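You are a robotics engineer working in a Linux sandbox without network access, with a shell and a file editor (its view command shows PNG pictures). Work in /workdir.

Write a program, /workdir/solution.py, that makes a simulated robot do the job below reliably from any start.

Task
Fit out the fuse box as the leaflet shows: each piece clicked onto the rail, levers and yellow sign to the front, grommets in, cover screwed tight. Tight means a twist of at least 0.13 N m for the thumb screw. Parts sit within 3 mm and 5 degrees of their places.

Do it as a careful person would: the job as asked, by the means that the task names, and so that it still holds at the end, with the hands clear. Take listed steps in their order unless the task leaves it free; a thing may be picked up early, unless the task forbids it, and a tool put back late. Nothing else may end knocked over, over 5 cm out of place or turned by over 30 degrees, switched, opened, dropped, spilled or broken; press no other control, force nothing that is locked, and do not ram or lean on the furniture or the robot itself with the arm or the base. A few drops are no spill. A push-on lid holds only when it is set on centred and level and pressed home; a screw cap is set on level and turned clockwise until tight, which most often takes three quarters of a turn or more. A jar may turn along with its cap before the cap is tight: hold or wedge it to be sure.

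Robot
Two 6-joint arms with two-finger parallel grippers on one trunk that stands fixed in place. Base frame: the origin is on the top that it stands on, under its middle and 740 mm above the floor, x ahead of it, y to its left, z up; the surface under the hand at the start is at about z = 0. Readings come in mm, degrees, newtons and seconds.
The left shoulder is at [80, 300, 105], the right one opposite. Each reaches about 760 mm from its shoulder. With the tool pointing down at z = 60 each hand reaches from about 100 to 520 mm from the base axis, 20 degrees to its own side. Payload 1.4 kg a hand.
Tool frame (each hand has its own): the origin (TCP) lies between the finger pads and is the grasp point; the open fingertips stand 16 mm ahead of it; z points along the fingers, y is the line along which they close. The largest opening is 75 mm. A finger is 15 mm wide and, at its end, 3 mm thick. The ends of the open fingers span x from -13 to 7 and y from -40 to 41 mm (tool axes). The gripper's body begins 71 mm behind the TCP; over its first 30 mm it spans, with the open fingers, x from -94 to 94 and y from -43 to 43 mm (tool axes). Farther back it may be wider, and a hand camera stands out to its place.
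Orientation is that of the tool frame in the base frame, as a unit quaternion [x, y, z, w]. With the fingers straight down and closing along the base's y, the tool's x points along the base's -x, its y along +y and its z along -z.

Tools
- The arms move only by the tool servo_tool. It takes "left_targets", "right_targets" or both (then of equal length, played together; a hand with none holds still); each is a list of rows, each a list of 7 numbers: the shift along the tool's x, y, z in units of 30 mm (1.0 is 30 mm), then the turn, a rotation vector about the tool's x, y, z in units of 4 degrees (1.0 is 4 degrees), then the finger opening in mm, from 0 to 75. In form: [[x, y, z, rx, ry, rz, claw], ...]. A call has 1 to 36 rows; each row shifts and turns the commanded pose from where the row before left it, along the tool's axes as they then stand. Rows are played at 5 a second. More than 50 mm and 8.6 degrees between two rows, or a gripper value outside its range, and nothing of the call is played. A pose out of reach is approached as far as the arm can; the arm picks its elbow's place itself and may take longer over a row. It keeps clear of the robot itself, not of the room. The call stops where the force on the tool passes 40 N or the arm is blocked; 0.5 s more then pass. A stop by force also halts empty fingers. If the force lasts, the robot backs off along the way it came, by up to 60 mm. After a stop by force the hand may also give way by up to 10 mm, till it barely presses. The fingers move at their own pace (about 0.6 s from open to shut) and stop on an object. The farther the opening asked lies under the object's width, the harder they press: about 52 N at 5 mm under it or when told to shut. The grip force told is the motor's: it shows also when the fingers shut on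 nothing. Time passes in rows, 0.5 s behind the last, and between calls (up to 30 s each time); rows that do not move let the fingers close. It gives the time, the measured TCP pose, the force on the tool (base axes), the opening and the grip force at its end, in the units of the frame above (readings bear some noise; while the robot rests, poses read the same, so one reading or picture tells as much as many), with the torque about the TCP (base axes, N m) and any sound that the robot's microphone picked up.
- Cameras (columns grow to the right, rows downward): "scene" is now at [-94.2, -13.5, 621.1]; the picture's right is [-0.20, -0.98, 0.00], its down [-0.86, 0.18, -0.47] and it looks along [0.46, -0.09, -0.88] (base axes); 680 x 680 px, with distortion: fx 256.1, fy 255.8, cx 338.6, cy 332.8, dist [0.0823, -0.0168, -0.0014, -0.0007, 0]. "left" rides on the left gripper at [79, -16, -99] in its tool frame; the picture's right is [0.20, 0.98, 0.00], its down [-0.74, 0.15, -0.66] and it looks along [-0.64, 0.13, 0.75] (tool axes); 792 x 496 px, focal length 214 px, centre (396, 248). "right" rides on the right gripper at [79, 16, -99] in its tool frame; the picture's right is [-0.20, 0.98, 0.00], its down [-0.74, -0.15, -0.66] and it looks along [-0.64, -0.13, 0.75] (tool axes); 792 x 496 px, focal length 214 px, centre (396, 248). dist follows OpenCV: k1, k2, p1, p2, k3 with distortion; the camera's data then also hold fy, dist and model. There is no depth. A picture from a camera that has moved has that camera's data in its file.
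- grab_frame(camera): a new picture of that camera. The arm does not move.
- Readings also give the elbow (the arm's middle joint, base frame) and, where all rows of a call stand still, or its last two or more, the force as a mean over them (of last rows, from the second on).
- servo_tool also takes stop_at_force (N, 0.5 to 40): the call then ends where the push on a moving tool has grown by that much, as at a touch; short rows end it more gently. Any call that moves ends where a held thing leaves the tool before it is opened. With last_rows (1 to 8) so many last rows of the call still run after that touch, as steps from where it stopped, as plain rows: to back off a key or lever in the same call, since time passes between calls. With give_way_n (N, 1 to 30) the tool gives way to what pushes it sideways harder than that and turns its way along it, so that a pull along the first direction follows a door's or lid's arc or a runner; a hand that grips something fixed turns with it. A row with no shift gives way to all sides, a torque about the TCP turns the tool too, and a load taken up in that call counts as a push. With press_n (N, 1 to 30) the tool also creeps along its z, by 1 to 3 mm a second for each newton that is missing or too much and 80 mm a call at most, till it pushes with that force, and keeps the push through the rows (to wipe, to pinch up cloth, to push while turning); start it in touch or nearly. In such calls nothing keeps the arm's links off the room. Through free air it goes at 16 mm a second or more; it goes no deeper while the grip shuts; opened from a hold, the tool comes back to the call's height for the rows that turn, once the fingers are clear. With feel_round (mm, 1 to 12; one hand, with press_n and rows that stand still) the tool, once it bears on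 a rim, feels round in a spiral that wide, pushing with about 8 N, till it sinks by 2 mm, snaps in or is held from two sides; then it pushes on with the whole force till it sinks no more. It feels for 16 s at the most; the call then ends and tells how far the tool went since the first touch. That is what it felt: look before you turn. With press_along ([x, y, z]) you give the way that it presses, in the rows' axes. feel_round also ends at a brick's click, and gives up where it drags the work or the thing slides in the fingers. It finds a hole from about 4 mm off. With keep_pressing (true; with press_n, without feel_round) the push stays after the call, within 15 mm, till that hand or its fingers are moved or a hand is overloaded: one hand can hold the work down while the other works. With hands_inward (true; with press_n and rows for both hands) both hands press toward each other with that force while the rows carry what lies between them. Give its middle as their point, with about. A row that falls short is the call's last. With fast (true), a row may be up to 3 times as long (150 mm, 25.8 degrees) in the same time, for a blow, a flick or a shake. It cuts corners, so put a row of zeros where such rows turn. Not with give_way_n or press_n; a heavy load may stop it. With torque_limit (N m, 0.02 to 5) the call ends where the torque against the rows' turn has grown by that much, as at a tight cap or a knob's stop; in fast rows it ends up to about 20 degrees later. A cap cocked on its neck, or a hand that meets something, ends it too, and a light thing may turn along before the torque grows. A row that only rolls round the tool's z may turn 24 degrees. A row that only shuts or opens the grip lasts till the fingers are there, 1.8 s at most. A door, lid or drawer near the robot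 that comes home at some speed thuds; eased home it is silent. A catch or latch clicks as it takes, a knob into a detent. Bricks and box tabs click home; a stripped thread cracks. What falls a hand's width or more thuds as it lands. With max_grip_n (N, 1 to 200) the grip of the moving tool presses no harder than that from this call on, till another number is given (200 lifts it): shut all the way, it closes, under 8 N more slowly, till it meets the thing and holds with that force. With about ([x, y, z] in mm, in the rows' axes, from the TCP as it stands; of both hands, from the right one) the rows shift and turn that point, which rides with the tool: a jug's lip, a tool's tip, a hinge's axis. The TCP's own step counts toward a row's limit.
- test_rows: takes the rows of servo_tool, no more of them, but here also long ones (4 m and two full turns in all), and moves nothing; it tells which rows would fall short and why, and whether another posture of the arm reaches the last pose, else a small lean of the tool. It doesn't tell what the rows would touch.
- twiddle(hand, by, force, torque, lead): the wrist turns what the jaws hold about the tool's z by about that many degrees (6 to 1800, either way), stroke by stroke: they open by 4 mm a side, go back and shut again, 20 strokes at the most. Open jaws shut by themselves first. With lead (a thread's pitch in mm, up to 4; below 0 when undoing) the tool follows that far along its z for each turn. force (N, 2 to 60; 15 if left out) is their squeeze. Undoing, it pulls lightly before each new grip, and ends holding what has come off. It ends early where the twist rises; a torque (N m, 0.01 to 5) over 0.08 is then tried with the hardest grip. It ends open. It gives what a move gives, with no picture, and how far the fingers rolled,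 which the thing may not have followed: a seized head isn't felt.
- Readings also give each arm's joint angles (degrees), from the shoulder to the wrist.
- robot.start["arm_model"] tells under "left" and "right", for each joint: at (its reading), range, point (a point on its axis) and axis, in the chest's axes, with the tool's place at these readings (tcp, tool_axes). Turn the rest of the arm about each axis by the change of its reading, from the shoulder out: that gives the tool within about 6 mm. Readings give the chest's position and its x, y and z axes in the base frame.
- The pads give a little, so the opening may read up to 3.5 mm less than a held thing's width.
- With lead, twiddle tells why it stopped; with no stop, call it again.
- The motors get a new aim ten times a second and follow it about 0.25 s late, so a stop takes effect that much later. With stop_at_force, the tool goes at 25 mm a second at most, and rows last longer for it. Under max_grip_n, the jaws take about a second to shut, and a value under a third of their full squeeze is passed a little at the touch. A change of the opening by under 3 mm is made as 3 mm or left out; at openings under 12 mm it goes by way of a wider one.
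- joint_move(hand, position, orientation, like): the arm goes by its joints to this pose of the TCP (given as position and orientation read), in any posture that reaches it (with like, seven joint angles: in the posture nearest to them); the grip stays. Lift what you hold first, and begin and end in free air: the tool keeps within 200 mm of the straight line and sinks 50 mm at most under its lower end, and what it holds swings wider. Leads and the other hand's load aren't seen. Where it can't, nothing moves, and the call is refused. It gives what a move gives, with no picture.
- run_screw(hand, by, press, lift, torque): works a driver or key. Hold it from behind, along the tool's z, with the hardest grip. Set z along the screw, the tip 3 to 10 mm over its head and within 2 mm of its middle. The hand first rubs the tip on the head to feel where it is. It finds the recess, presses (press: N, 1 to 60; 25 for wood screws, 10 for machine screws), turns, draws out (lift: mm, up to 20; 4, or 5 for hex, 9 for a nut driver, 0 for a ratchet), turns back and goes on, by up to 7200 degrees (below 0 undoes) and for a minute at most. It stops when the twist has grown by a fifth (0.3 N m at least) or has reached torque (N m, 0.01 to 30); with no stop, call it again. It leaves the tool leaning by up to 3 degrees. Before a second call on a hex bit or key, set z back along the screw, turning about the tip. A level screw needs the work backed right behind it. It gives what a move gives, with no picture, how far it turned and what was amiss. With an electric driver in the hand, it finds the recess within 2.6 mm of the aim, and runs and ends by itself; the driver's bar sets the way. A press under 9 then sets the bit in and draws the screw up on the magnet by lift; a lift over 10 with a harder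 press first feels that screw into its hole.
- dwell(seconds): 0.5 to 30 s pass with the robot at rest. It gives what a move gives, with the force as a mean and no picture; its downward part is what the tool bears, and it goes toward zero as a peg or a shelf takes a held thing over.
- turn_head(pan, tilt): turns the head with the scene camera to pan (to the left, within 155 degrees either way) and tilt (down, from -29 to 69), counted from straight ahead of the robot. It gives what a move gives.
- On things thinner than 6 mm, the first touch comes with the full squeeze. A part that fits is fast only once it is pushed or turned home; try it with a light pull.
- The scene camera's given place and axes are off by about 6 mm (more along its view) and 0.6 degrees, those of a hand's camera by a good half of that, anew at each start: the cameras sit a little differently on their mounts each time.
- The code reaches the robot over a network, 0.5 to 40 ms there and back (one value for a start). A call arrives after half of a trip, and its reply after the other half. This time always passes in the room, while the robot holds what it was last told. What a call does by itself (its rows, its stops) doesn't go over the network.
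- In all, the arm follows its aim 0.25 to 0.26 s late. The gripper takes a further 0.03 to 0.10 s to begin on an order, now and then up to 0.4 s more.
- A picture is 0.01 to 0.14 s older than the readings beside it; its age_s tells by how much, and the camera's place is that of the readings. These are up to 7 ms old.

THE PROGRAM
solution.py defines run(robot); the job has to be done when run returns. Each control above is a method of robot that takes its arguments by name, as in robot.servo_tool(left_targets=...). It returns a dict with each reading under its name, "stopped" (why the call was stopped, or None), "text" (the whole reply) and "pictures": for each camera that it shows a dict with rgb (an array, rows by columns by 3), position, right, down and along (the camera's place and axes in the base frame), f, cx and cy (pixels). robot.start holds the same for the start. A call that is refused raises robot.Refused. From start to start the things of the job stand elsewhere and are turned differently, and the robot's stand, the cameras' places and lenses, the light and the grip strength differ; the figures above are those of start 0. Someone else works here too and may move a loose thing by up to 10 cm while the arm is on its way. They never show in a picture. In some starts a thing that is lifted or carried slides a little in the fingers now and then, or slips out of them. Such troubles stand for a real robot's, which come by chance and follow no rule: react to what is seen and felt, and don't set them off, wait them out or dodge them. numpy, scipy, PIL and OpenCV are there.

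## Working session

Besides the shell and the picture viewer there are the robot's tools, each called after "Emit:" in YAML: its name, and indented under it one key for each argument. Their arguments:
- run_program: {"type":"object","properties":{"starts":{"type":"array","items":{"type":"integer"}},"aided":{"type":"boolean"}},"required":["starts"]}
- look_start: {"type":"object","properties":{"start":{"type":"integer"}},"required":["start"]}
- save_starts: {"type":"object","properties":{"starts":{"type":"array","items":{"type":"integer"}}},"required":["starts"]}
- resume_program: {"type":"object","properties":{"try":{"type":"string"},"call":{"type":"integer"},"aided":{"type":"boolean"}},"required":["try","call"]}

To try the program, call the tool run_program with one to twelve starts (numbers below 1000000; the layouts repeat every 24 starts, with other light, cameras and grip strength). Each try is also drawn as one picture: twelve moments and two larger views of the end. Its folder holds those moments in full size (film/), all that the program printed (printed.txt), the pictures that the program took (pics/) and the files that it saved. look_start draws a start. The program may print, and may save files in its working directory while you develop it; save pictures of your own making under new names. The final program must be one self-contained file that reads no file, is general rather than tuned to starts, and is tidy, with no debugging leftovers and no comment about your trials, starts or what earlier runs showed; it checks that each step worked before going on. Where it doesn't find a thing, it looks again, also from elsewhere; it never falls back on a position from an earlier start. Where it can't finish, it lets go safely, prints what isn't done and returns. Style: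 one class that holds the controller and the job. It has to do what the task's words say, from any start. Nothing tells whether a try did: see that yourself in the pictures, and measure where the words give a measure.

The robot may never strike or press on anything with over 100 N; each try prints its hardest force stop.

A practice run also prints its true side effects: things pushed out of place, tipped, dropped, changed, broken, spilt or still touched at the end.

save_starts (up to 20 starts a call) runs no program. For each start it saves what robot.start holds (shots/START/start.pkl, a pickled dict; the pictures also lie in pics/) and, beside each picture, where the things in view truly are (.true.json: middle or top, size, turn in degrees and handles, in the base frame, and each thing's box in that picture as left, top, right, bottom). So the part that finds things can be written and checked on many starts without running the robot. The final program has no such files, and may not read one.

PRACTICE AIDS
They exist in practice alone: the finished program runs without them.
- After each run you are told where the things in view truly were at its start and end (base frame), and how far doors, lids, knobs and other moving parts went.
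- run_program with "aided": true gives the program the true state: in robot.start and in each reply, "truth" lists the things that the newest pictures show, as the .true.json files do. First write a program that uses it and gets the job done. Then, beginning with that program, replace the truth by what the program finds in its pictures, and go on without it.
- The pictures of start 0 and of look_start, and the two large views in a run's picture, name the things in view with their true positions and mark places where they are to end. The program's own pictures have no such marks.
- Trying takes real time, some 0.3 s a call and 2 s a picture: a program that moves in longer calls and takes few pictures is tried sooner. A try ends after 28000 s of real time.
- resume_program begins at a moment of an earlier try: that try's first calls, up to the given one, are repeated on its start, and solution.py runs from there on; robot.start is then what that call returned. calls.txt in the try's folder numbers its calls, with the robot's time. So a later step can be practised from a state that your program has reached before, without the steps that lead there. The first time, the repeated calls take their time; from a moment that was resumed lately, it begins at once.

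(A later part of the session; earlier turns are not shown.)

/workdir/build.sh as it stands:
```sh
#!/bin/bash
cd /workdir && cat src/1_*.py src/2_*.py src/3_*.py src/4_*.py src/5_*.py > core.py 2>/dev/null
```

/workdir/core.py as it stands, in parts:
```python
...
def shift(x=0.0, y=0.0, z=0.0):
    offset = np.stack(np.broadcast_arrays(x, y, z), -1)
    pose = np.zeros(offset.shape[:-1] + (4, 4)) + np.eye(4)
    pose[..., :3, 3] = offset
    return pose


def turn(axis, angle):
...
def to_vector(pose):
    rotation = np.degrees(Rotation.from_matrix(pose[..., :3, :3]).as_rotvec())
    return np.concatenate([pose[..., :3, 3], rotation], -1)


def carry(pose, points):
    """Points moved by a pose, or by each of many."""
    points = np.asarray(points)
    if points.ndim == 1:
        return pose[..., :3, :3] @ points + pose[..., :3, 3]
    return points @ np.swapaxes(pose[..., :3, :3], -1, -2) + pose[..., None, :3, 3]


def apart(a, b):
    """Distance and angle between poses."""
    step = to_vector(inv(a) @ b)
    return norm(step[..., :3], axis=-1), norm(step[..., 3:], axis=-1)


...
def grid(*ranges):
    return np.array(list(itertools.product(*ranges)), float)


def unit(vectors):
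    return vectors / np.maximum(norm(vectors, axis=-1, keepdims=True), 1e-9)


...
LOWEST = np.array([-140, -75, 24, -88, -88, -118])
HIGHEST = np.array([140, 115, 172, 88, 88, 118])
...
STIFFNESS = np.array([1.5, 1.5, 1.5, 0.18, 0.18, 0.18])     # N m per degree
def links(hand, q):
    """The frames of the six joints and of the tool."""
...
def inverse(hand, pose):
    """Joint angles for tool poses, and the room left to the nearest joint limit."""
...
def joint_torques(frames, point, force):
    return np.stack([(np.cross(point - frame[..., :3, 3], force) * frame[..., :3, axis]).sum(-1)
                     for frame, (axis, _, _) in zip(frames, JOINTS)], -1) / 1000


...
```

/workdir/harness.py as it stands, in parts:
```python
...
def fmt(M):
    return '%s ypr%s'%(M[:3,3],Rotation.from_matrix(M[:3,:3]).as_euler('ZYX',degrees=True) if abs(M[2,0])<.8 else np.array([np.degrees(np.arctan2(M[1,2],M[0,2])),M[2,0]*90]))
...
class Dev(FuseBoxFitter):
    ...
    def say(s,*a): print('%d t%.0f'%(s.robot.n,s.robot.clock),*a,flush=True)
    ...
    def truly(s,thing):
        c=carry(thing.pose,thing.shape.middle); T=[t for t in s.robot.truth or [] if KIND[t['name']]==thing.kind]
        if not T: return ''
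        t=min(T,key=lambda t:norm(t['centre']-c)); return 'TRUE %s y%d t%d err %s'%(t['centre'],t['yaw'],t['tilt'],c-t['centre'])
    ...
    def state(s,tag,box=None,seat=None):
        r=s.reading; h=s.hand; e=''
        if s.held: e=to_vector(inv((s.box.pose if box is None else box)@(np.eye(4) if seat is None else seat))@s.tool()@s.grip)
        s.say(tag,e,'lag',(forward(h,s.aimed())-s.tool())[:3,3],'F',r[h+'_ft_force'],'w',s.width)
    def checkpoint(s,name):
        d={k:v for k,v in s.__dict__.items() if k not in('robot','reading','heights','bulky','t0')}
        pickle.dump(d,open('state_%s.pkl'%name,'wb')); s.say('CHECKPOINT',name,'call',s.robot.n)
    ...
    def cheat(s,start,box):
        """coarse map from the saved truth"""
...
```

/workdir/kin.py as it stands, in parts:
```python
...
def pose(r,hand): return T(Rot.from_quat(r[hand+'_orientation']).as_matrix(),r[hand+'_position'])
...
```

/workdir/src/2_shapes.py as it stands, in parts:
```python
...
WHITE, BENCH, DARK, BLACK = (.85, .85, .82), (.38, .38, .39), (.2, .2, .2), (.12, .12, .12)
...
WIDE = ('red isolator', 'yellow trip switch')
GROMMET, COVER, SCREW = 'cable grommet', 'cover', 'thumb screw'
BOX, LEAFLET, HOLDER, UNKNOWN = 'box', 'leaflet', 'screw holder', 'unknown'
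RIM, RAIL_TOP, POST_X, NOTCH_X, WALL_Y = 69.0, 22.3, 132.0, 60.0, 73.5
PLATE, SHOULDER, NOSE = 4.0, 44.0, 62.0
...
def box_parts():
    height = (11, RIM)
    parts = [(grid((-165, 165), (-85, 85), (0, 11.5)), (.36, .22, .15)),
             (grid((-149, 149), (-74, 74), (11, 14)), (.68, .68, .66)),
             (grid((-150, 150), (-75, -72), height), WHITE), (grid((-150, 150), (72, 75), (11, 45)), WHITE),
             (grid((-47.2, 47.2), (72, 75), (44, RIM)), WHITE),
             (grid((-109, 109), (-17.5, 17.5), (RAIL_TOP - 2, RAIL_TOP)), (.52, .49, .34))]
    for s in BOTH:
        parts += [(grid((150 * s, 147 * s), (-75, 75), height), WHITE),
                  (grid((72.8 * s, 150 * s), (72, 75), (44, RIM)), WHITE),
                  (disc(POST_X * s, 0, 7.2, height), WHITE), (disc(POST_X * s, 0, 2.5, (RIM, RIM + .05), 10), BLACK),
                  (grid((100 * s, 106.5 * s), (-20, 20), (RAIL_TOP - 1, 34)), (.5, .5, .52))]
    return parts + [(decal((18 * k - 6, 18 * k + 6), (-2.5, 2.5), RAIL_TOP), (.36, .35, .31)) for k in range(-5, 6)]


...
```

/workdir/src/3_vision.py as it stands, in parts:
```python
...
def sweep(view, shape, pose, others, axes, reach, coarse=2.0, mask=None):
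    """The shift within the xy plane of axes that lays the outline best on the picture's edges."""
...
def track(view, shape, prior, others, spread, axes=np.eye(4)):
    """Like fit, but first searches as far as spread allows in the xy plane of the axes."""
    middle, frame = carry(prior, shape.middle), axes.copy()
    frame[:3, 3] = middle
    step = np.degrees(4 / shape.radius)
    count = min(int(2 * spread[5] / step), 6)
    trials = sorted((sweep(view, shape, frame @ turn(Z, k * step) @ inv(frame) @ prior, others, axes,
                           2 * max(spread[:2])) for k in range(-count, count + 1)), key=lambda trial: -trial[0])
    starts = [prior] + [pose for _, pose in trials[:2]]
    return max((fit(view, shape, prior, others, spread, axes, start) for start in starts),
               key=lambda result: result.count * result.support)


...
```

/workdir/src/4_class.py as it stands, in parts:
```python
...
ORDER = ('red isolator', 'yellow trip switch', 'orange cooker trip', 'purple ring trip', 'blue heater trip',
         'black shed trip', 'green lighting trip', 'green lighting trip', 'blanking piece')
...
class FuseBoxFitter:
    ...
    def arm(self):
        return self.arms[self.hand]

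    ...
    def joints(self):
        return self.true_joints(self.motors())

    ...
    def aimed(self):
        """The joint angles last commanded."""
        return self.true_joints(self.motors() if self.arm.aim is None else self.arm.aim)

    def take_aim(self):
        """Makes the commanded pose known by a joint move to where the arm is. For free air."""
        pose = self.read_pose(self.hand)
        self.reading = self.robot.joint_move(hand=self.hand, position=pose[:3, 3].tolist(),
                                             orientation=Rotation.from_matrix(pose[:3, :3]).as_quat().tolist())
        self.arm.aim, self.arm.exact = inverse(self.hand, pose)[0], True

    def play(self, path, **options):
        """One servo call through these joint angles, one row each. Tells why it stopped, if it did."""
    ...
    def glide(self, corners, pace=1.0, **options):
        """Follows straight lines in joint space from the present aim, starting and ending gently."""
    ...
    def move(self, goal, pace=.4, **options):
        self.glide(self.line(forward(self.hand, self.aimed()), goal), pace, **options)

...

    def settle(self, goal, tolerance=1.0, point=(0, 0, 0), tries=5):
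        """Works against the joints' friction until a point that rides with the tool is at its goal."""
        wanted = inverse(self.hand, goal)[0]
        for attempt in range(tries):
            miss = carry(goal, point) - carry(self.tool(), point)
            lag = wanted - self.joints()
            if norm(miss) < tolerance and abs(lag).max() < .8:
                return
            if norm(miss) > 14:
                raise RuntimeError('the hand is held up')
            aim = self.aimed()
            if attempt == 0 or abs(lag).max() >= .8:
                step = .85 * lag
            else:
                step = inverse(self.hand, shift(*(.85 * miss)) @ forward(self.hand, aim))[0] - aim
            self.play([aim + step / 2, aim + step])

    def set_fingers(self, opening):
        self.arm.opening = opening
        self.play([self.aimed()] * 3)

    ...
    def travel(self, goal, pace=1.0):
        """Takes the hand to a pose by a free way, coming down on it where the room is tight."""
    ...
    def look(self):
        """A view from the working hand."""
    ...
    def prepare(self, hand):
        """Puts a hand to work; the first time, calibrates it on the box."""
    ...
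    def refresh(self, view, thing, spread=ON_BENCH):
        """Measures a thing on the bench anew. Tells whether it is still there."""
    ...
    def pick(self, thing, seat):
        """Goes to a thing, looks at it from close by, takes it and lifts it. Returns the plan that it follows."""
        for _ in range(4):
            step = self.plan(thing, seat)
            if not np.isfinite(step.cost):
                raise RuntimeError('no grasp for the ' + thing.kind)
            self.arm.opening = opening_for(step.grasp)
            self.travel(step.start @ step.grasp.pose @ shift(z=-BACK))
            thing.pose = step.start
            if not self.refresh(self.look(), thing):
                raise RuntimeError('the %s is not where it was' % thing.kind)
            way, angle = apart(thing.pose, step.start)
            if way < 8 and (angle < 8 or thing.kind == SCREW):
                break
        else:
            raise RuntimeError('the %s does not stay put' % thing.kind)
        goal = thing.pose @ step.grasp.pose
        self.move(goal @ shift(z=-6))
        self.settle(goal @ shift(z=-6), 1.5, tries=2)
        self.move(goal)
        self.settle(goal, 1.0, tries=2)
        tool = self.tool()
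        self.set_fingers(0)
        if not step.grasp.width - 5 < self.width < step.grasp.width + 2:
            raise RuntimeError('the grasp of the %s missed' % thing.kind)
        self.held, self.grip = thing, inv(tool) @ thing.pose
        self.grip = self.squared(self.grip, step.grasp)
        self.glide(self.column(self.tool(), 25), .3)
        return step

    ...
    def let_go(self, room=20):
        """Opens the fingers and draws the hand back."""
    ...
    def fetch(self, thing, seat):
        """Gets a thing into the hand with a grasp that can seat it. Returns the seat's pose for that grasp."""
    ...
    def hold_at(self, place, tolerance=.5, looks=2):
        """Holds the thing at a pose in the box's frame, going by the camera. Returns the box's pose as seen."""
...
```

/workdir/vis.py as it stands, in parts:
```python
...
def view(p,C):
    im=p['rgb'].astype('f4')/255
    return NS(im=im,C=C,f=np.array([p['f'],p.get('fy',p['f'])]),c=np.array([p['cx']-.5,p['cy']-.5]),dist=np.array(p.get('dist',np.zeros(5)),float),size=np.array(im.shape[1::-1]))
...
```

```bash
cd /workdir && python - <<'E'
p='src/2_shapes.py'; s=open(p).read()
s=s.replace("RIM, RAIL_TOP, POST_X, NOTCH_X, WALL_Y = 69.0, 22.3, 132.0, 60.0, 73.5","RIM, RAIL_TOP, POST_X, NOTCH_X, WALL_Y = 70.2, 23.5, 132.0, 60.0, 73.5")
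s=s.replace("""    height = (11, RIM)
    parts = [(grid((-165, 165), (-85, 85), (0, 11.5)), (.36, .22, .15)),
             (grid((-149, 149), (-74, 74), (11, 14)), (.68, .68, .66)),
             (grid((-150, 150), (-75, -72), height), WHITE), (grid((-150, 150), (72, 75), (11, 45)), WHITE),
             (grid((-47.2, 47.2), (72, 75), (44, RIM)), WHITE),""","""    height = (12, RIM)
    parts = [(grid((-165, 165), (-85, 85), (0, 12.4)), (.36, .22, .15)),
             (grid((-149, 149), (-74, 74), (12, 15.2)), (.68, .68, .66)),
             (grid((-150, 150), (-75, -72), height), WHITE), (grid((-150, 150), (72, 75), (12, 46.2)), WHITE),
             (grid((-47.2, 47.2), (72, 75), (44, RIM)), WHITE),""")
s=s.replace("(RAIL_TOP - 1, 34)","(RAIL_TOP - 1, 35.2)")
open(p,'w').write(s)
p='src/3_vision.py'; s=open(p).read()
s=s.replace("""    starts = [prior] + [pose for _, pose in trials[:2]]
""","""    starts = [prior] + [pose for _, pose in trials[:2]]
    if abs(unit(middle - view.pose[:3, 3]) @ axes[:3, Z]) < .75:
        starts.append(sweep(view, shape, prior, others, view.pose, 2 * max(spread[:2]))[1])
""")
open(p,'w').write(s)
p='src/4_class.py'; s=open(p).read()
a=s.index("    def settle(self"); b=s.index("    def set_fingers")
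s=s[:a]+'''    def creep(self, goal, **options):
        """A short move from where the tool really is, with an allowance for each joint's friction."""
        q, aim = self.joints(), self.aimed()
        step = inverse(self.hand, goal)[0] - q
        way = np.sign(step)
        new = np.where(abs(step) > .04, q + step + way * np.clip(way * (aim - q), .15, 1.5), aim)
        rows = int(apart(self.tool(), goal)[0] / 5) + 1
        if self.play(np.linspace(aim, new, rows + 1)[1:], **options):
            raise RuntimeError('a move ended early: ' + self.reading['stopped'])

    def settle(self, goal, tolerance=1.0, point=(0, 0, 0), tries=5):
        """Creeps until a point that rides with the tool is at its goal."""
        for _ in range(tries):
            tool = self.tool()
            miss, level = carry(goal, point) - carry(tool, point), apart(tool, goal)[1] < .7
            if level and norm(miss) < tolerance:
                return
            if norm(miss) > 14:
                raise RuntimeError('the hand is held up')
            self.creep(shift(*miss) @ tool if level else goal)

'''+s[b:]
s=s.replace("""            self.move(goal)
            self.settle(goal, tolerance, self.grip[:3, 3])""","""            self.creep(goal)
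            self.settle(goal, tolerance, self.grip[:3, 3])""")
s+='''
    def offset(self, pose):
        """Where the held thing is, seen from a pose."""
        return to_vector(inv(pose) @ self.tool() @ self.grip)

    def press(self, pose, force, rows=4):
        """Presses the held thing straight down at a pose. Tells whether it was heard to click."""
        q = inverse(self.hand, pose @ inv(self.grip))[0]
        aim = q + joint_torques(links(self.hand, q), pose[:3, 3], (0, 0, -force)) / STIFFNESS
        self.play(np.linspace(self.aimed(), np.clip(aim, LOWEST + 1, HIGHEST - 1), rows + 1)[1:])
        return 'snap' in self.reading['text'] or 'click' in self.reading['text']
'''
open(p,'w').write(s)
p='harness.py'; s=open(p).read()
s=s.replace("    def checkpoint(s","""    def settle(s,goal,tolerance=1.,point=(0,0,0),tries=5):
        n=s.robot.n; e0=norm(carry(goal,point)-carry(s.tool(),point)); super().settle(goal,tolerance,point,tries)
        if s.verbose: s.say('  settle %.1f -> %.1f (%.1f deg) in %d'%(e0,norm(carry(goal,point)-carry(s.tool(),point)),apart(goal,s.tool())[1],s.robot.n-n))
    verbose=False
    def checkpoint(s""")
open(p,'w').write(s)
E
./build.sh
cat > solution.py <<'E'
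import sys
sys.path.insert(0,'/workdir')
from harness import *
def run(robot):
    s=Dev(robot); start=int(os.getcwd().split('start')[-1]); s.verbose=True
    s.cheat(start,shift(280,350)@turn(Z,-90))
    for h in ('right','left'):
        s.hand=h; s.take_aim(); s.glide([np.array([0 if h=='left' else -80,-45,120,50,0,0.])])
    s.prepare('left'); s.say('zero',s.arm.zero,fmt(s.box.pose),to_vector(s.arm.mount@inv(s.arm.fingers)))
    s.checkpoint('cal')
    first=lambda kind:[t for t in s.things if t.kind==kind and not t.seated][0]
    if start==3:
      x=99
      for kind in ORDER[:4]:
        w=36 if kind in WIDE else 18; seat=shift(x-w/2,0,RAIL_TOP-4); x-=w
        t=first(kind)
        seat=s.fetch(t,seat)
        s.travel(s.box.pose@shift(-14,0,22)@seat@inv(s.grip),.7)
        s.checkpoint('hover%d'%x)
        box=s.hold_at(shift(-3,0,18)@seat,1,1); s.state('hover',box,seat)
        box=s.hold_at(shift(0,0,6)@seat,.5,1); s.state('over',box,seat)
        s.creep(box@shift(z=-1)@seat@inv(s.grip)); s.state('touch',box,seat)
        for F in (5,12,20,26,32,38):
            c=s.press(box@seat,F); s.state('press %d'%F,box,seat)
            if c: break
        if kind==ORDER[3]:
            for dx in (-10,-20,-30,0):
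                q=s.joints(); s.play(np.linspace(s.aimed(),q+joint_torques(links(s.hand,q),(box@seat)[:3,3],box[:3,0]*dx/2)/STIFFNESS,6)[1:]); s.state('slide %d'%dx,box,seat)
        s.press(box@seat,0); s.state('relaxed',box,seat)
        s.let_go(12); t.seated=True; v=s.look(); s.refresh(v,t,(1.5,1.5,1.5,1,1,1)) if 0 else None; s.say(s.truly(t))
    else:
      for x in (60,-60):
        t=first(GROMMET); seat=s.fetch(t,shift(x,WALL_Y,43.2))
        s.travel(s.box.pose@shift(z=40)@seat@inv(s.grip),.7)
        s.checkpoint('grommet%d'%x)
        box=s.hold_at(shift(z=31)@seat,1,1); s.state('hover',box,seat)
        box=s.hold_at(shift(z=29)@seat,.4,1); s.state('over',box,seat)
        for z in (25,21,16,10,4):
            s.creep(box@shift(z=z)@seat@inv(s.grip)); s.state('down %d'%z,box,seat)
        s.look()
        for F in (3,8,14,20,26,32):
            c=s.press(box@seat,F); s.state('press %d'%F,box,seat)
            if c: break
        s.press(box@seat,0); s.state('relaxed',box,seat)
        s.let_go(12); t.seated=True; v=s.look(); s.say(s.truly(t))
      t=first(COVER); seat=s.fetch(t,shift(z=RIM))
      s.travel(s.box.pose@shift(z=32)@seat@inv(s.grip),.6)
      s.checkpoint('cover')
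      box=s.hold_at(shift(z=22)@seat,1,1); s.state('hover',box,seat)
      box=s.hold_at(shift(z=16)@seat,.5,1); s.state('over',box,seat)
      for z in (10,4,-1):
            s.creep(box@shift(z=z)@seat@inv(s.grip)); s.state('down %d'%z,box,seat)
      s.press(box@seat,3); s.state('press',box,seat); s.press(box@seat,0)
      s.let_go(12); t.seated=True; v=s.look(); s.say(s.truly(t))
      t=first(SCREW); seat=s.fetch(t,shift(POST_X,0,RIM-7))
      s.travel(s.box.pose@shift(z=25)@seat@inv(s.grip),.6)
      s.checkpoint('screw')
      box=s.hold_at(shift(z=16)@seat,1,1); s.state('hover',box,seat)
      box=s.hold_at(shift(z=13)@seat,.4,1); s.state('over',box,seat)
      for z in (9,6,3):
            s.creep(box@shift(z=z)@seat@inv(s.grip)); s.state('down %d'%z,box,seat)
      s.look(); s.checkpoint('screw_in'); s.say(s.truly(t))
    s.say('real',time.time()-s.t0)
E
```

```text
(no output)
```

Emit:
run_program:
  starts: [3,27]
  aided: true

```text
start 3: the program ran to its end; ended at 395 s after 300 calls; force stops 0; side effects: none; picture: runs/011_start3/film.png
truly, at the start (base frame, mm): cable grommet middle [335.0, -82.0, 13.0], turned -92.0 degrees; cable grommet middle [295.0, -104.0, 13.0], turned -104.0 degrees; fuse box cover middle [230.0, 88.0, 10.0], turned -17.0 degrees; isolator middle [224.0, 823.0, 18.0], turned -111.0 degrees; trip switch middle [79.0, 514.0, 18.0], turned 18.0 degrees; cooker trip middle [251.0, 706.0, 9.0], turned 125.0 degrees; ring trip middle [217.0, 591.0, 9.0], turned 57.0 degrees; heater trip middle [134.0, 758.0, 9.0], turned 6.0 degrees; shed trip middle [343.0, 619.0, 9.0], turned -176.0 degrees; lighting trip middle [461.0, 690.0, 9.0], turned -113.0 degrees; lighting trip middle [410.0, 837.0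, 9.0], turned -54.0 degrees; blanking piece middle [414.0, 511.0, 9.0], turned -119.0 degrees; thumb screw middle [220.0, -63.0, 19.0], turned -90.0 degrees; thumb screw middle [220.0, -117.0, 19.0], turned -90.0 degrees; leaflet middle [579.0, 400.0, 133.0], turned -90.0 degrees
truly, at the end (base frame, mm): cable grommet middle [335.0, -82.0, 13.0], turned -92.0 degrees; cable grommet middle [295.0, -104.0, 13.0], turned -104.0 degrees; fuse box cover middle [230.0, 88.0, 10.0], turned -17.0 degrees; isolator middle [280.0, 268.0, 57.0], turned -90.0 degrees; trip switch middle [277.0, 305.0, 56.0], turned -90.0 degrees; cooker trip middle [285.0, 332.0, 55.0], turned -90.0 degrees; ring trip middle [285.0, 356.0, 55.0], turned -90.0 degrees; heater trip middle [134.0, 758.0, 9.0], turned 6.0 degrees; shed trip middle [343.0, 619.0, 9.0], turned -176.0 degrees; lighting trip middle [461.0, 690.0, 9.0], turned -113.0 degrees; blanking piece middle [414.0, 511.0, 9.0], turned -119.0 degrees; thumb screw middle [220.0, -63.0, 19.0], turned -90.0 degrees; thumb screw middle [220.0, -117.0, 19.0], turned -90.0 degrees; leaflet middle [579.0, 400.0, 133.0], turned -90.0 degrees
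4.2 -> 1.4 (0.4 deg) in 2
249 t332   settle 2.9 -> 0.7 (0.3 deg) in 2
253 t341 #43 grip 0.78 n135 [ 2.7 -0.5  0.3  0.6 -1.1 -0.6] w 44.1
255 t343   settle 3.3 -> 1.3 (0.6 deg) in 1
260 t348 #44 see purple ring trip True 0.90 moved [ 1.3 -0.6  0.5  0.1 -0.5 -1.6] facing 11.6 TRUE [159.0, 549.0, 35.0] y-157 t0 err [-2.2  1.4  3.3]
260 t348 plan purple ring trip left cost 3.7 lean 0 w 45 final 0.0s
262 t351 #45 see purple ring trip True 0.83 moved [-1.7  0.7  3.4 -1.  -0.3  0.3] facing 20.1 TRUE [159.0, 549.0, 35.0] y-157 t0 err [0.1 0.8 3.3]
265 t355   settle 3.6 -> 0.4 (0.3 deg) in 2
268 t357   settle 3.3 -> 1.2 (0.2 deg) in 2
272 t366 CHECKPOINT hover-9 call 272
273 t366 #46 grip 0.63 n116 [-0.4 -0.6 -0.5 -0.4  0.8 -0.2] w 44.4
273 t366 #46 box 0.90 n206 [ 0.3  2.   0.5 -0.1  0.5 -0.2]
278 t370   settle 2.8 -> 1.0 (0.5 deg) in 4
278 t370 hover [-3.9 -0.4 17.9 -0.5 -0.1  0.1] lag [ 3.  -0.6  2.7] F [-1.1, 0.0, -1.5] w 44.4
279 t370 #47 grip 0.60 n111 [-0.1 -0.  -0.  -0.   0.3 -0.3] w 44.4
279 t370 #47 box 0.90 n222 [ 0.1  1.6  1.1 -0.1  0.4 -0.1]
285 t376   settle 2.2 -> 2.5 (0.6 deg) in 5
285 t376 over [-0.2 -1.7  4.1 -0.   0.2  0.6] lag [ 2.5 -1.8  2. ] F [2.0, 0.8, -0.1] w 44.4
286 t377 touch [-0.4 -1.7  3.2  0.1  0.2 -0.4] lag [ 2.2 -2.6 -5.1] F [1.8, 0.8, 6.8] w 44.4
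287 t378 press 5 [-1.1 -2.4  2.6  0.3  0.2 -0.4] lag [-1.1  0.6 -9. ] F [-3.1, -0.8, 6.2] w 44.4
288 t379 press 12 [-1.4 -2.6  2.3  0.1  0.  -0.4] lag [ -6.6   2.4 -17.4] F [-2.0, 0.7, 14.4] w 44.4
289 t381 press 20 [-1.4 -2.7  1.9  0.1  0.  -0.4] lag [-13.3   4.7 -26.6] F [-1.3, 0.0, 19.2] w 44.4
290 t382 press 26 [-2.  -4.8 -0.6 -0.4 -0.1 -0.2] lag [-17.1   5.7 -31.1] F [-0.7, -0.1, 23.3] w 44.4
291 t383 press 32 [-0.5 -5.8 -2.2 -0.7 -0.1 -0.4] lag [-21.9   8.7 -36.2] F [-2.1, 0.7, 28.3] w 44.4
292 t385 press 38 [-0.3 -6.  -2.5 -0.7 -0.1 -0.4] lag [-27.4  10.4 -42.3] F [-3.4, 1.2, 32.2] w 44.4
293 t386 slide -10 [-7.7 -1.7  2.8  0.8  1.4 -0.5] lag [ 4.5 18.9 -6.2] F [-0.8, -2.1, 4.7] w 44.4
294 t388 slide -20 [-66.8   1.6   2.4   0.8  13.9   1.7] lag [10.3  5.2  4.6] F [-0.5, -1.6, -1.1] w 44.4
295 t389 slide -30 [-96.4   2.7   7.4   0.6  20.6   1.9] lag [14.8 53.8 20.8] F [0.7, -10.6, 0.5] w 44.4
296 t391 slide 0 [-92.2   0.6   5.3   0.3  19.7   1.6] lag [1.8 3.4 1.8] F [-0.4, -0.2, 0.3] w 44.4
297 t392 relaxed [-6.   1.3 -0.   0.7  1.   0.3] lag [-0.6 -4.8  0. ] F [-2.6, -1.1, -1.1] w 44.4
300 t395 TRUE [285.0, 356.0, 55.0] y-90 t0 err [ 2.  -0.4  0.4]
300 t395 real 366.60334634780884

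start 27: the program crashed; ended at 175 s after 135 calls; force stops 1, the hardest at 40 N; side effects: none; picture: runs/011_start27/film.png
truly, at the start (base frame, mm): cable grommet middle [335.0, -82.0, 13.0], turned -92.0 degrees; cable grommet middle [295.0, -104.0, 13.0], turned -104.0 degrees; fuse box cover middle [230.0, 88.0, 10.0], turned -17.0 degrees; isolator middle [224.0, 823.0, 18.0], turned -111.0 degrees; trip switch middle [79.0, 514.0, 18.0], turned 18.0 degrees; cooker trip middle [251.0, 706.0, 9.0], turned 125.0 degrees; ring trip middle [217.0, 591.0, 9.0], turned 57.0 degrees; heater trip middle [134.0, 758.0, 9.0], turned 6.0 degrees; shed trip middle [343.0, 619.0, 9.0], turned -176.0 degrees; lighting trip middle [461.0, 690.0, 9.0], turned -113.0 degrees; lighting trip middle [410.0, 837.0, 9.0], turned -54.0 degrees; blanking piece middle [414.0, 511.0, 9.0], turned -119.0 degrees; thumb screw middle [220.0, -63.0, 19.0], turned -90.0 degrees; thumb screw middle [220.0, -117.0, 19.0], turned -90.0 degrees; leaflet middle [579.0, 400.0, 133.0], turned -90.0 degrees
truly, at the end (base frame, mm): cable grommet middle [358.0, 289.0, 74.0], turned -89.0 degrees; cable grommet middle [358.0, 411.0, 74.0], turned 89.0 degrees; fuse box cover middle [283.0, 352.0, 92.0], turned -90.0 degrees; isolator middle [224.0, 823.0, 18.0], turned -111.0 degrees; trip switch middle [79.0, 514.0, 18.0], turned 18.0 degrees; cooker trip middle [251.0, 706.0, 9.0], turned 125.0 degrees; ring trip middle [217.0, 591.0, 9.0], turned 57.0 degrees; heater trip middle [134.0, 758.0, 9.0], turned 6.0 degrees; blanking piece middle [414.0, 511.0, 9.0], turned -119.0 degrees; thumb screw middle [220.0, -63.0, 19.0], turned -90.0 degrees; thumb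 screw middle [220.0, -117.0, 19.0], turned -90.0 degrees; leaflet middle [579.0, 400.0, 133.0], turned -90.0 degrees
  -21.2 -53.5] F [-0.7, 2.1, 27.2] w 13.3
98 t130 press 32 [0.5 3.5 2.9 0.1 0.4 0.1] lag [-39.5 -27.6 -55.7] F [1.9, 3.7, 30.8] w 12.9
99 t131 relaxed [ 3.1  0.3 10.2 -0.8 -1.1 -0.2] lag [  0.5  -2.6 -10.1] F [-2.3, 1.0, 4.3] w 12.9
102 t135 TRUE [359.0, 411.0, 75.0] y90 t25 err [ 1.   3.7 -6.5]
102 t135 plan cover left cost 4.2 lean 0 w 12 final 0.1s
104 t139 #22 see cover True 0.83 moved [ 3.2 -0.6  3.4 -0.7  0.2 -0.8] facing 5.0 TRUE [230.0, 88.0, 10.0] y-17 t0 err [ 2.9 -1.4  3.4]
107 t143   settle 2.4 -> 2.6 (0.5 deg) in 2
110 t145   settle 2.1 -> 0.8 (0.3 deg) in 2
113 t154 CHECKPOINT cover call 113
114 t154 #23 grip 0.86 n301 [ 1.4 -0.7 -0.8 -0.2  0.  -0.2] w 12.6
114 t154 #23 box 0.89 n131 [ 0.4  2.3  0.2  0.  -0.1  0. ]
120 t160   settle 4.0 -> 2.9 (0.7 deg) in 5
120 t160 hover [ 0.3  0.5 24.9  0.7  0.1  0.1] lag [-0.4  2.  -6.1] F [-1.7, -0.7, 1.1] w 12.6
121 t160 #24 grip 0.87 n302 [ 0.2 -0.1 -0.3 -0.2 -0.  -0.1] w 12.6
121 t160 #24 box 0.69 n127 [-0.7  2.4  1.2  0.1 -0.   0.1]
127 t166   settle 7.6 -> 6.9 (1.1 deg) in 5
127 t166 over [ 0.1  0.5 22.9  1.1 -0.1  0. ] lag [ -2.    4.5 -21.4] F [-2.2, -4.4, 11.3] w 12.6
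128 t167 down 10 [ 1.1  0.6 22.1  1.5 -0.1  0. ] lag [ -1.1   0.7 -26.7] F [-1.1, -0.2, 16.3] w 12.6
129 t168 down 4 [ 0.3  0.6 21.2  1.9  0.1  0.2] lag [ -1.3   1.6 -32.1] F [-1.9, -0.7, 19.7] w 12.6
130 t170 down -1 [ 0.1 -0.1 18.   2.2  0.2  0. ] lag [ -0.6   0.7 -34.4] F [-4.7, -3.1, 19.2] w 12.6
131 t171 press [ 0.7  0.3 20.3  2.7  0.2  0.2] lag [  2.5  -1.6 -26.9] F [-3.2, -0.4, 15.1] w 12.6
   [133] STOP stopped in row 1 (left hand): the force on the tool passed its limit at 40 N (the readings are from after the stop); the commanded pose is now the measured one
135 t175 TRUE [283.0, 352.0, 92.0] y-90 t10 err [ 3.2  1.  10.1]
135 t175 plan thumb screw left cost inf lean 0 w 18.6 final 0.5s
Traceback (most recent call last):
  File "solution.py", line 55, in run
    t=first(SCREW); seat=s.fetch(t,shift(POST_X,0,RIM-7))
                         ~~~~~~~^^^^^^^^^^^^^^^^^^^^^^^^^
  File "/workdir/core.py", line 1118, in fetch
    step = self.pick(thing, self.box.pose @ seat)
  File "/workdir/core.py", line 1061, in pick
    raise RuntimeError('no grasp for the ' + thing.kind)
RuntimeError: no grasp for the thumb screw
```

```bash
cd /workdir && grep -v settle runs/011_start3/printed.txt | cut -c1-170 | head -110
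```

```text
10 t14 #3 box 0.94 n528 [ 0.6  1.8 -1.7 -0.9  0.  -0.6]
12 t18 #4 box 0.84 n400 [ 3.2 -1.6 -2.3 -0.7 -0.8 -0.4]
14 t22 #5 box 0.86 n359 [-1.6 -0.3  0.6 -0.2 -0.7  0.1]
16 t24 #6 box 0.86 n556 [-2.5 -1.5  0.7  0.1  1.1 -0. ]
18 t28 #7 box 0.76 n570 [-1.2  1.8 -0.1 -0.   0.9  0.1]
20 t31 #8 box 0.83 n568 [ 0.9 -4.7 -1.7 -0.6 -0.2  0.2]
22 t34 #9 box 0.85 n558 [-0.2 -3.6 -0.4 -0.9 -0.4  0.2]
24 t37 #10 box 0.84 n313 [-0.8 -0.6  1.1 -0.7  0.5  0.2]
26 t40 #11 box 0.80 n431 [-1.7 -0.4 -0.  -0.9  0.9  0. ]
26 t40 zero [-0.  -0.4 -0.1 -0.3  0.2  0.4] [284.4 350.8   0. ] ypr[-90.1   0.    0. ] [ 1.4 -0.9 -0.4 -0.2  0.3  0.1]
26 t40 CHECKPOINT cal call 26
26 t40 plan red isolator left cost 15.6 lean -50 w 45 [177.4 672.4   0. ] ypr[177.4   0.    0. ] 0.7s
28 t45 #12 see red isolator True 0.88 moved [ 7.6  2.  -1.6 -0.8 -0.6 -1.5] facing 10.2 TRUE [224.0, 823.0, 18.0] y-111 t90 err [-1.8  2.4  6.9]
38 t60 #13 grip 0.52 n79 [-1.  -0.5  0.2 -0.2  0.4  0.3] w 44.8
46 t68 #14 see red isolator True 0.75 moved [ 4.   0.3 -3.1 -0.3 -1.9  0.1] facing 22.8 TRUE [177.0, 670.0, 35.0] y179 t0 err [-1.6  0.6  3.2]
46 t68 plan red isolator left cost 3.6 lean 12 w 45 final 0.0s
48 t71 #15 see red isolator True 0.76 moved [ 0.  -0.1  3.3  0.2 -0.6  0.6] facing 38.0 TRUE [177.0, 670.0, 35.0] y179 t0 err [-1.2  0.7  3.2]
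57 t92 CHECKPOINT hover63 call 57
58 t92 #16 grip 0.62 n145 [ 2.8 -0.4 -0.5 -0.4 -0.  -0. ] w 44.8
58 t92 #16 box 0.84 n250 [ 1.2  1.9  0.7  0.1 -0.2 -0.2]
64 t97 hover [-3.1  0.3 17.  -0.8  0.1 -0.1] lag [2.6 0.9 5.1] F [-1.8, 1.5, -2.5] w 44.8
65 t97 #17 grip 0.62 n146 [ 0.5 -0.1 -0.6 -0.  -0.1 -0. ] w 44.8
65 t97 #17 box 0.85 n245 [ 1.1  1.4  0.8 -0.  -0.2 -0.1]
71 t102 over [-1.3 -1.   3.6 -0.7  0.3 -0.1] lag [ 1.  -0.8  2.5] F [-2.2, 1.0, -3.3] w 44.8
72 t103 touch [-0.3  0.2  3.   0.2 -0.2 -0.2] lag [-0.4 -1.5 -4.3] F [1.5, -2.1, 4.0] w 44.8
73 t104 press 5 [ 0.3 -0.1  2.6  0.3 -0.2 -0. ] lag [ -1.4  -4.5 -10.1] F [0.7, -1.2, 7.3] w 44.8
74 t105 press 12 [ 1.7 -0.8  1.4  0.3 -0.3  0.3] lag [ -3.4  -9.7 -19.3] F [-1.9, 0.6, 11.7] w 44.8
75 t107 press 20 [ 2.  -0.9  1.   0.3 -0.3  0.3] lag [ -6.9 -16.7 -30.4] F [0.1, -1.3, 20.5] w 44.8
76 t108 press 26 [ 2.5 -1.7 -0.4 -0.  -0.3  0.4] lag [ -9.3 -21.6 -37.3] F [-0.3, -1.1, 24.5] w 44.8
77 t109 press 32 [ 1.6 -3.7 -2.7 -0.5 -0.1  0.7] lag [-10.9 -27.6 -43. ] F [-2.2, 0.0, 27.1] w 44.8
78 t111 press 38 [ 1.8 -3.9 -3.2 -0.4 -0.3  0.9] lag [-13.8 -33.2 -50.3] F [-2.2, -1.7, 33.2] w 44.8
79 t112 relaxed [-0.6 -0.7  2.8  0.6  0.1  0.2] lag [ 1.4 -0.4 -2.8] F [-1.0, 0.1, -0.5] w 44.8
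82 t115 TRUE [280.0, 268.0, 57.0] y-90 t5 err [4.3 1.4 1.3]
82 t115 plan yellow trip switch left cost 26.6 lean -90 w 45 [ 94.2 528.9  17.7] ypr[176.  90.] 1.3s
84 t121 #19 see yellow trip switch True 1.00 moved [ 5.1 -2.2 -1.2 -0.4 -0.6  1. ] facing 1.9 TRUE [79.0, 514.0, 18.0] y18 t90 err [-1.7  1.4  4.5]
93 t134 #20 grip 0.87 n214 [-0.3 -0.7  0.1 -0.6  0.4  0.1] w 44.4
101 t143 #21 see yellow trip switch True 0.48 moved [-5.8 -0.3  4.1  0.1  0.2  0.3] facing 2.2 TRUE [57.0, 529.0, 18.0] y177 t90 err [-3.3  2.9  0. ]
101 t143 plan yellow trip switch left cost 15.3 lean -56 w 45 [109.6 511.6   0. ] ypr[-148.1    0.     0. ] 1.3s
103 t147 #22 see yellow trip switch True 0.94 moved [ 3.6 -2.  -0.9 -0.3  1.2 -0.1] facing 5.4 TRUE [57.0, 529.0, 18.0] y177 t90 err [-2.5  1.   4. ]
113 t165 #23 grip 0.75 n132 [ 3.4 -0.6  0.   0.6 -1.  -0.7] w 44.4
121 t173 #24 see yellow trip switch True 0.79 moved [ 1.5 -1.8 -0.2 -0.2 -0.8 -1. ] facing 10.6 TRUE [108.0, 518.0, 35.0] y-148 t0 err [-2.8  0.6  3.4]
121 t173 plan yellow trip switch left cost 3.4 lean 0 w 45 final 0.1s
123 t176 #25 see yellow trip switch True 0.88 moved [-1.8  0.7  4.4 -1.4 -0.2  0.2] facing 22.8 TRUE [108.0, 518.0, 35.0] y-148 t0 err [-0.3  0.3  4.2]
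132 t190 CHECKPOINT hover27 call 132
133 t190 #26 grip 0.65 n153 [-0.8 -0.6  0.2 -0.3  1.1 -0.5] w 44.8
133 t190 #26 box 0.86 n265 [-0.2  2.1  1.  -0.1  0.3  0. ]
138 t195 hover [-3.1 -0.2 17.4 -0.   0.  -0.1] lag [ 4.  -2.1  4.2] F [0.0, -0.2, -1.5] w 44.8
139 t195 #27 grip 0.64 n150 [ 0.  -0.  -0.  -0.   0.1 -0.1] w 44.8
139 t195 #27 box 0.81 n296 [ 1.1  1.8  1.1 -0.2  0.2 -0.2]
145 t200 over [-0.9 -2.8  4.  -0.3  0.1 -0.6] lag [ 2.4 -1.4  2.6] F [1.5, -0.6, -0.5] w 44.8
146 t201 touch [ 0.1 -2.3  3.4 -0.   0.2 -0.6] lag [ 2.7 -1.5 -5.4] F [-0.3, 2.4, 6.0] w 44.8
147 t202 press 5 [-1.2 -2.8  3.2  0.   0.3 -0.4] lag [-1.4  1.2 -9.6] F [-0.6, 0.1, 7.0] w 44.8
148 t204 press 12 [-1.5 -3.1  2.7 -0.1  0.4 -0.4] lag [ -7.4   4.1 -17.7] F [-1.5, 0.1, 13.8] w 44.8
149 t205 press 20 [-1.  -4.   1.2 -0.6  0.3 -0.4] lag [-14.5   7.8 -25.8] F [-1.8, 0.1, 17.2] w 44.8
150 t206 press 26 [-1.9 -5.  -0.5 -0.8  0.1 -0.4] lag [-19.4   9.2 -30.8] F [-1.5, 0.7, 23.8] w 44.8
151 t208 press 32 [-1.4 -6.6 -1.7 -0.8  0.  -0.4] lag [-24.   12.1 -36.1] F [-1.5, 1.4, 28.5] w 44.8
152 t209 press 38 [-1.4 -6.9 -2.2 -0.9 -0.1 -0.4] lag [-30.1  14.4 -41.9] F [-1.9, 1.1, 31.7] w 44.8
153 t210 relaxed [-0.2 -2.5  2.9  0.4 -0.3 -0.3] lag [ 2.9 -0.6 -3. ] F [-0.6, 1.7, 3.3] w 44.8
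156 t214 TRUE [277.0, 306.0, 56.0] y-90 t7 err [ 6.5 -1.2  2.2]
156 t214 plan orange cooker trip left cost 30.4 lean -105 w 45 [143.9 576.9   8.7] ypr[178.3  90. ] 1.4s
158 t218 #29 see orange cooker trip True 0.50 moved [ 2.8 -0.8  3.9 -0.8  0.9  0.1] facing 0.2 TRUE [251.0, 706.0, 9.0] y125 t90 err [-2.5  3.   3.1]
168 t230 #30 grip 0.73 n165 [ 1.9 -0.7 -3.1 -0.5 -0.2 -1.4] w 44.4
176 t238 #31 see orange cooker trip True 0.45 moved [-5.3  0.   4.5  0.3  0.1  0.8] facing 0.0 TRUE [109.0, 576.0, 9.0] y178 t90 err [-3.6  3.7  0.4]
176 t238 plan orange cooker trip left cost 16.6 lean -56 w 45 [ 93.  615.4   0. ] ypr[-125.7    0.     0. ] 1.3s
178 t242 #32 see orange cooker trip True 0.94 moved [ 3.6 -2.2 -0.5 -0.2  0.5 -0.1] facing 1.5 TRUE [109.0, 576.0, 9.0] y178 t90 err [-3.2  1.7  3.6]
186 t256 #33 grip 0.78 n141 [ 3.9 -0.5  0.6  0.3 -0.9 -0.1] w 44.1
192 t262 #34 see orange cooker trip True 0.81 moved [ 1.4 -2.2  0.4  0.2 -1.8 -1.1] facing 6.5 TRUE [91.0, 624.0, 35.0] y-126 t0 err [-2.   0.8  5.9]
192 t262 plan orange cooker trip left cost 3.9 lean 0 w 45 final 0.0s
194 t265 #35 see orange cooker trip True 0.76 moved [-1.7  1.7  4.1 -0.2 -0.5 -0.2] facing 13.7 TRUE [91.0, 624.0, 35.0] y-126 t0 err [0.7 1.2 4. ]
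203 t280 CHECKPOINT hover9 call 203
204 t280 #36 grip 0.73 n139 [ 1.8 -0.6 -2.4 -0.8 -1.1 -0.1] w 44.4
204 t280 #36 box 0.87 n220 [ 0.2  1.7  0.8 -0.1  0.4 -0.2]
208 t284 hover [-3.1 -0.  18.5  0.2  0.2 -0.4] lag [ 3.  -1.8  3.4] F [0.0, 0.3, -1.0] w 44.4
209 t284 #37 grip 0.68 n130 [ 0.5 -0.1 -0.2 -0.2 -0.7  0.2] w 44.4
209 t284 #37 box 0.82 n233 [-0.2  2.1  0.6 -0.1  0.2 -0.1]
215 t289 over [ 0.5 -0.8  4.  -0.4 -0.3  0.1] lag [ 1.1 -1.2  2.8] F [-1.0, -0.1, -2.1] w 44.4
216 t290 touch [-0.1  1.1  1.1  0.6  0.2 -0.3] lag [-0.7 -0.1 -2.3] F [1.6, 0.1, 4.0] w 44.4
217 t291 press 5 [-1.   0.4  0.9  0.4  0.3 -0.3] lag [-3.9  2.1 -7.6] F [0.5, -0.2, 4.8] w 44.4
218 t292 press 12 [-2.1  0.3  0.4  0.3  0.3 -0.1] lag [ -9.4   4.7 -16.1] F [1.3, -1.0, 11.3] w 44.4
   [219] heard: snap
219 t294 press 20 [-1.7  0.1 -1.  -0.   0.3 -0.1] lag [-16.4   9.3 -24.6] F [0.8, -3.3, 19.1] w 44.4
220 t295 relaxed [ 0.6  1.5  0.2  0.4  0.  -0.1] lag [-1.   0.6 -0.2] F [6.3, 0.3, 4.0] w 44.4
223 t298 TRUE [285.0, 332.0, 55.0] y-90 t0 err [2.7 0.2 0.1]
223 t298 plan purple ring trip left cost 29.3 lean -90 w 45 [161.3 516.8   8.7] ypr[168.  90.] 1.6s
225 t303 #39 see purple ring trip True 0.97 moved [ 4.4 -3.1  0.7 -0.6  0.2  0.6] facing 2.0 TRUE [217.0, 591.0, 9.0] y57 t90 err [-1.9  2.1  4.2]
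233 t315 #40 grip 0.84 n193 [-0.2 -0.7 -0.8 -0.7  0.5 -0.7] w 44.4
241 t323 #41 see purple ring trip True 0.85 moved [-0.6 -0.8  2.2 -1.   0.8  0.3] facing 2.4 TRUE [126.0, 523.0, 9.0] y168 t90 err [-1.   2.2  4.3]
241 t323 plan purple ring trip left cost 16.6 lean -56 w 45 [159.4 541.    0. ] ypr[-155.9    0.     0. ] 1.3s
243 t326 #42 see purple ring trip True 0.93 moved [ 2.4 -0.9  1.3 -0.1  0.7 -0. ] facing 5.5 TRUE [126.0, 523.0, 9.0] y168 t90 err [-2.4  1.6  2.5]
253 t341 #43 grip 0.78 n135 [ 2.7 -0.5  0.3  0.6 -1.1 -0.6] w 44.1
260 t348 #44 see purple ring trip True 0.90 moved [ 1.3 -0.6  0.5  0.1 -0.5 -1.6] facing 11.6 TRUE [159.0, 549.0, 35.0] y-157 t0 err [-2.2  1.4  3.3]
260 t348 plan purple ring trip left cost 3.7 lean 0 w 45 final 0.0s
262 t351 #45 see purple ring trip True 0.83 moved [-1.7  0.7  3.4 -1.  -0.3  0.3] facing 20.1 TRUE [159.0, 549.0, 35.0] y-157 t0 err [0.1 0.8 3.3]
272 t366 CHECKPOINT hover-9 call 272
273 t366 #46 grip 0.63 n116 [-0.4 -0.6 -0.5 -0.4  0.8 -0.2] w 44.4
273 t366 #46 box 0.90 n206 [ 0.3  2.   0.5 -0.1  0.5 -0.2]
278 t370 hover [-3.9 -0.4 17.9 -0.5 -0.1  0.1] lag [ 3.  -0.6  2.7] F [-1.1, 0.0, -1.5] w 44.4
279 t370 #47 grip 0.60 n111 [-0.1 -0.  -0.  -0.   0.3 -0.3] w 44.4
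279 t370 #47 box 0.90 n222 [ 0.1  1.6  1.1 -0.1  0.4 -0.1]
285 t376 over [-0.2 -1.7  4.1 -0.   0.2  0.6] lag [ 2.5 -1.8  2. ] F [2.0, 0.8, -0.1] w 44.4
286 t377 touch [-0.4 -1.7  3.2  0.1  0.2 -0.4] lag [ 2.2 -2.6 -5.1] F [1.8, 0.8, 6.8] w 44.4
287 t378 press 5 [-1.1 -2.4  2.6  0.3  0.2 -0.4] lag [-1.1  0.6 -9. ] F [-3.1, -0.8, 6.2] w 44.4
288 t379 press 12 [-1.4 -2.6  2.3  0.1  0.  -0.4] lag [ -6.6   2.4 -17.4] F [-2.0, 0.7, 14.4] w 44.4
289 t381 press 20 [-1.4 -2.7  1.9  0.1  0.  -0.4] lag [-13.3   4.7 -26.6] F [-1.3, 0.0, 19.2] w 44.4
290 t382 press 26 [-2.  -4.8 -0.6 -0.4 -0.1 -0.2] lag [-17.1   5.7 -31.1] F [-0.7, -0.1, 23.3] w 44.4
291 t383 press 32 [-0.5 -5.8 -2.2 -0.7 -0.1 -0.4] lag [-21.9   8.7 -36.2] F [-2.1, 0.7, 28.3] w 44.4
292 t385 press 38 [-0.3 -6.  -2.5 -0.7 -0.1 -0.4] lag [-27.4  10.4 -42.3] F [-3.4, 1.2, 32.2] w 44.4
293 t386 slide -10 [-7.7 -1.7  2.8  0.8  1.4 -0.5] lag [ 4.5 18.9 -6.2] F [-0.8, -2.1, 4.7] w 44.4
294 t388 slide -20 [-66.8   1.6   2.4   0.8  13.9   1.7] lag [10.3  5.2  4.6] F [-0.5, -1.6, -1.1] w 44.4
295 t389 slide -30 [-96.4   2.7   7.4   0.6  20.6   1.9] lag [14.8 53.8 20.8] F [0.7, -10.6, 0.5] w 44.4
```

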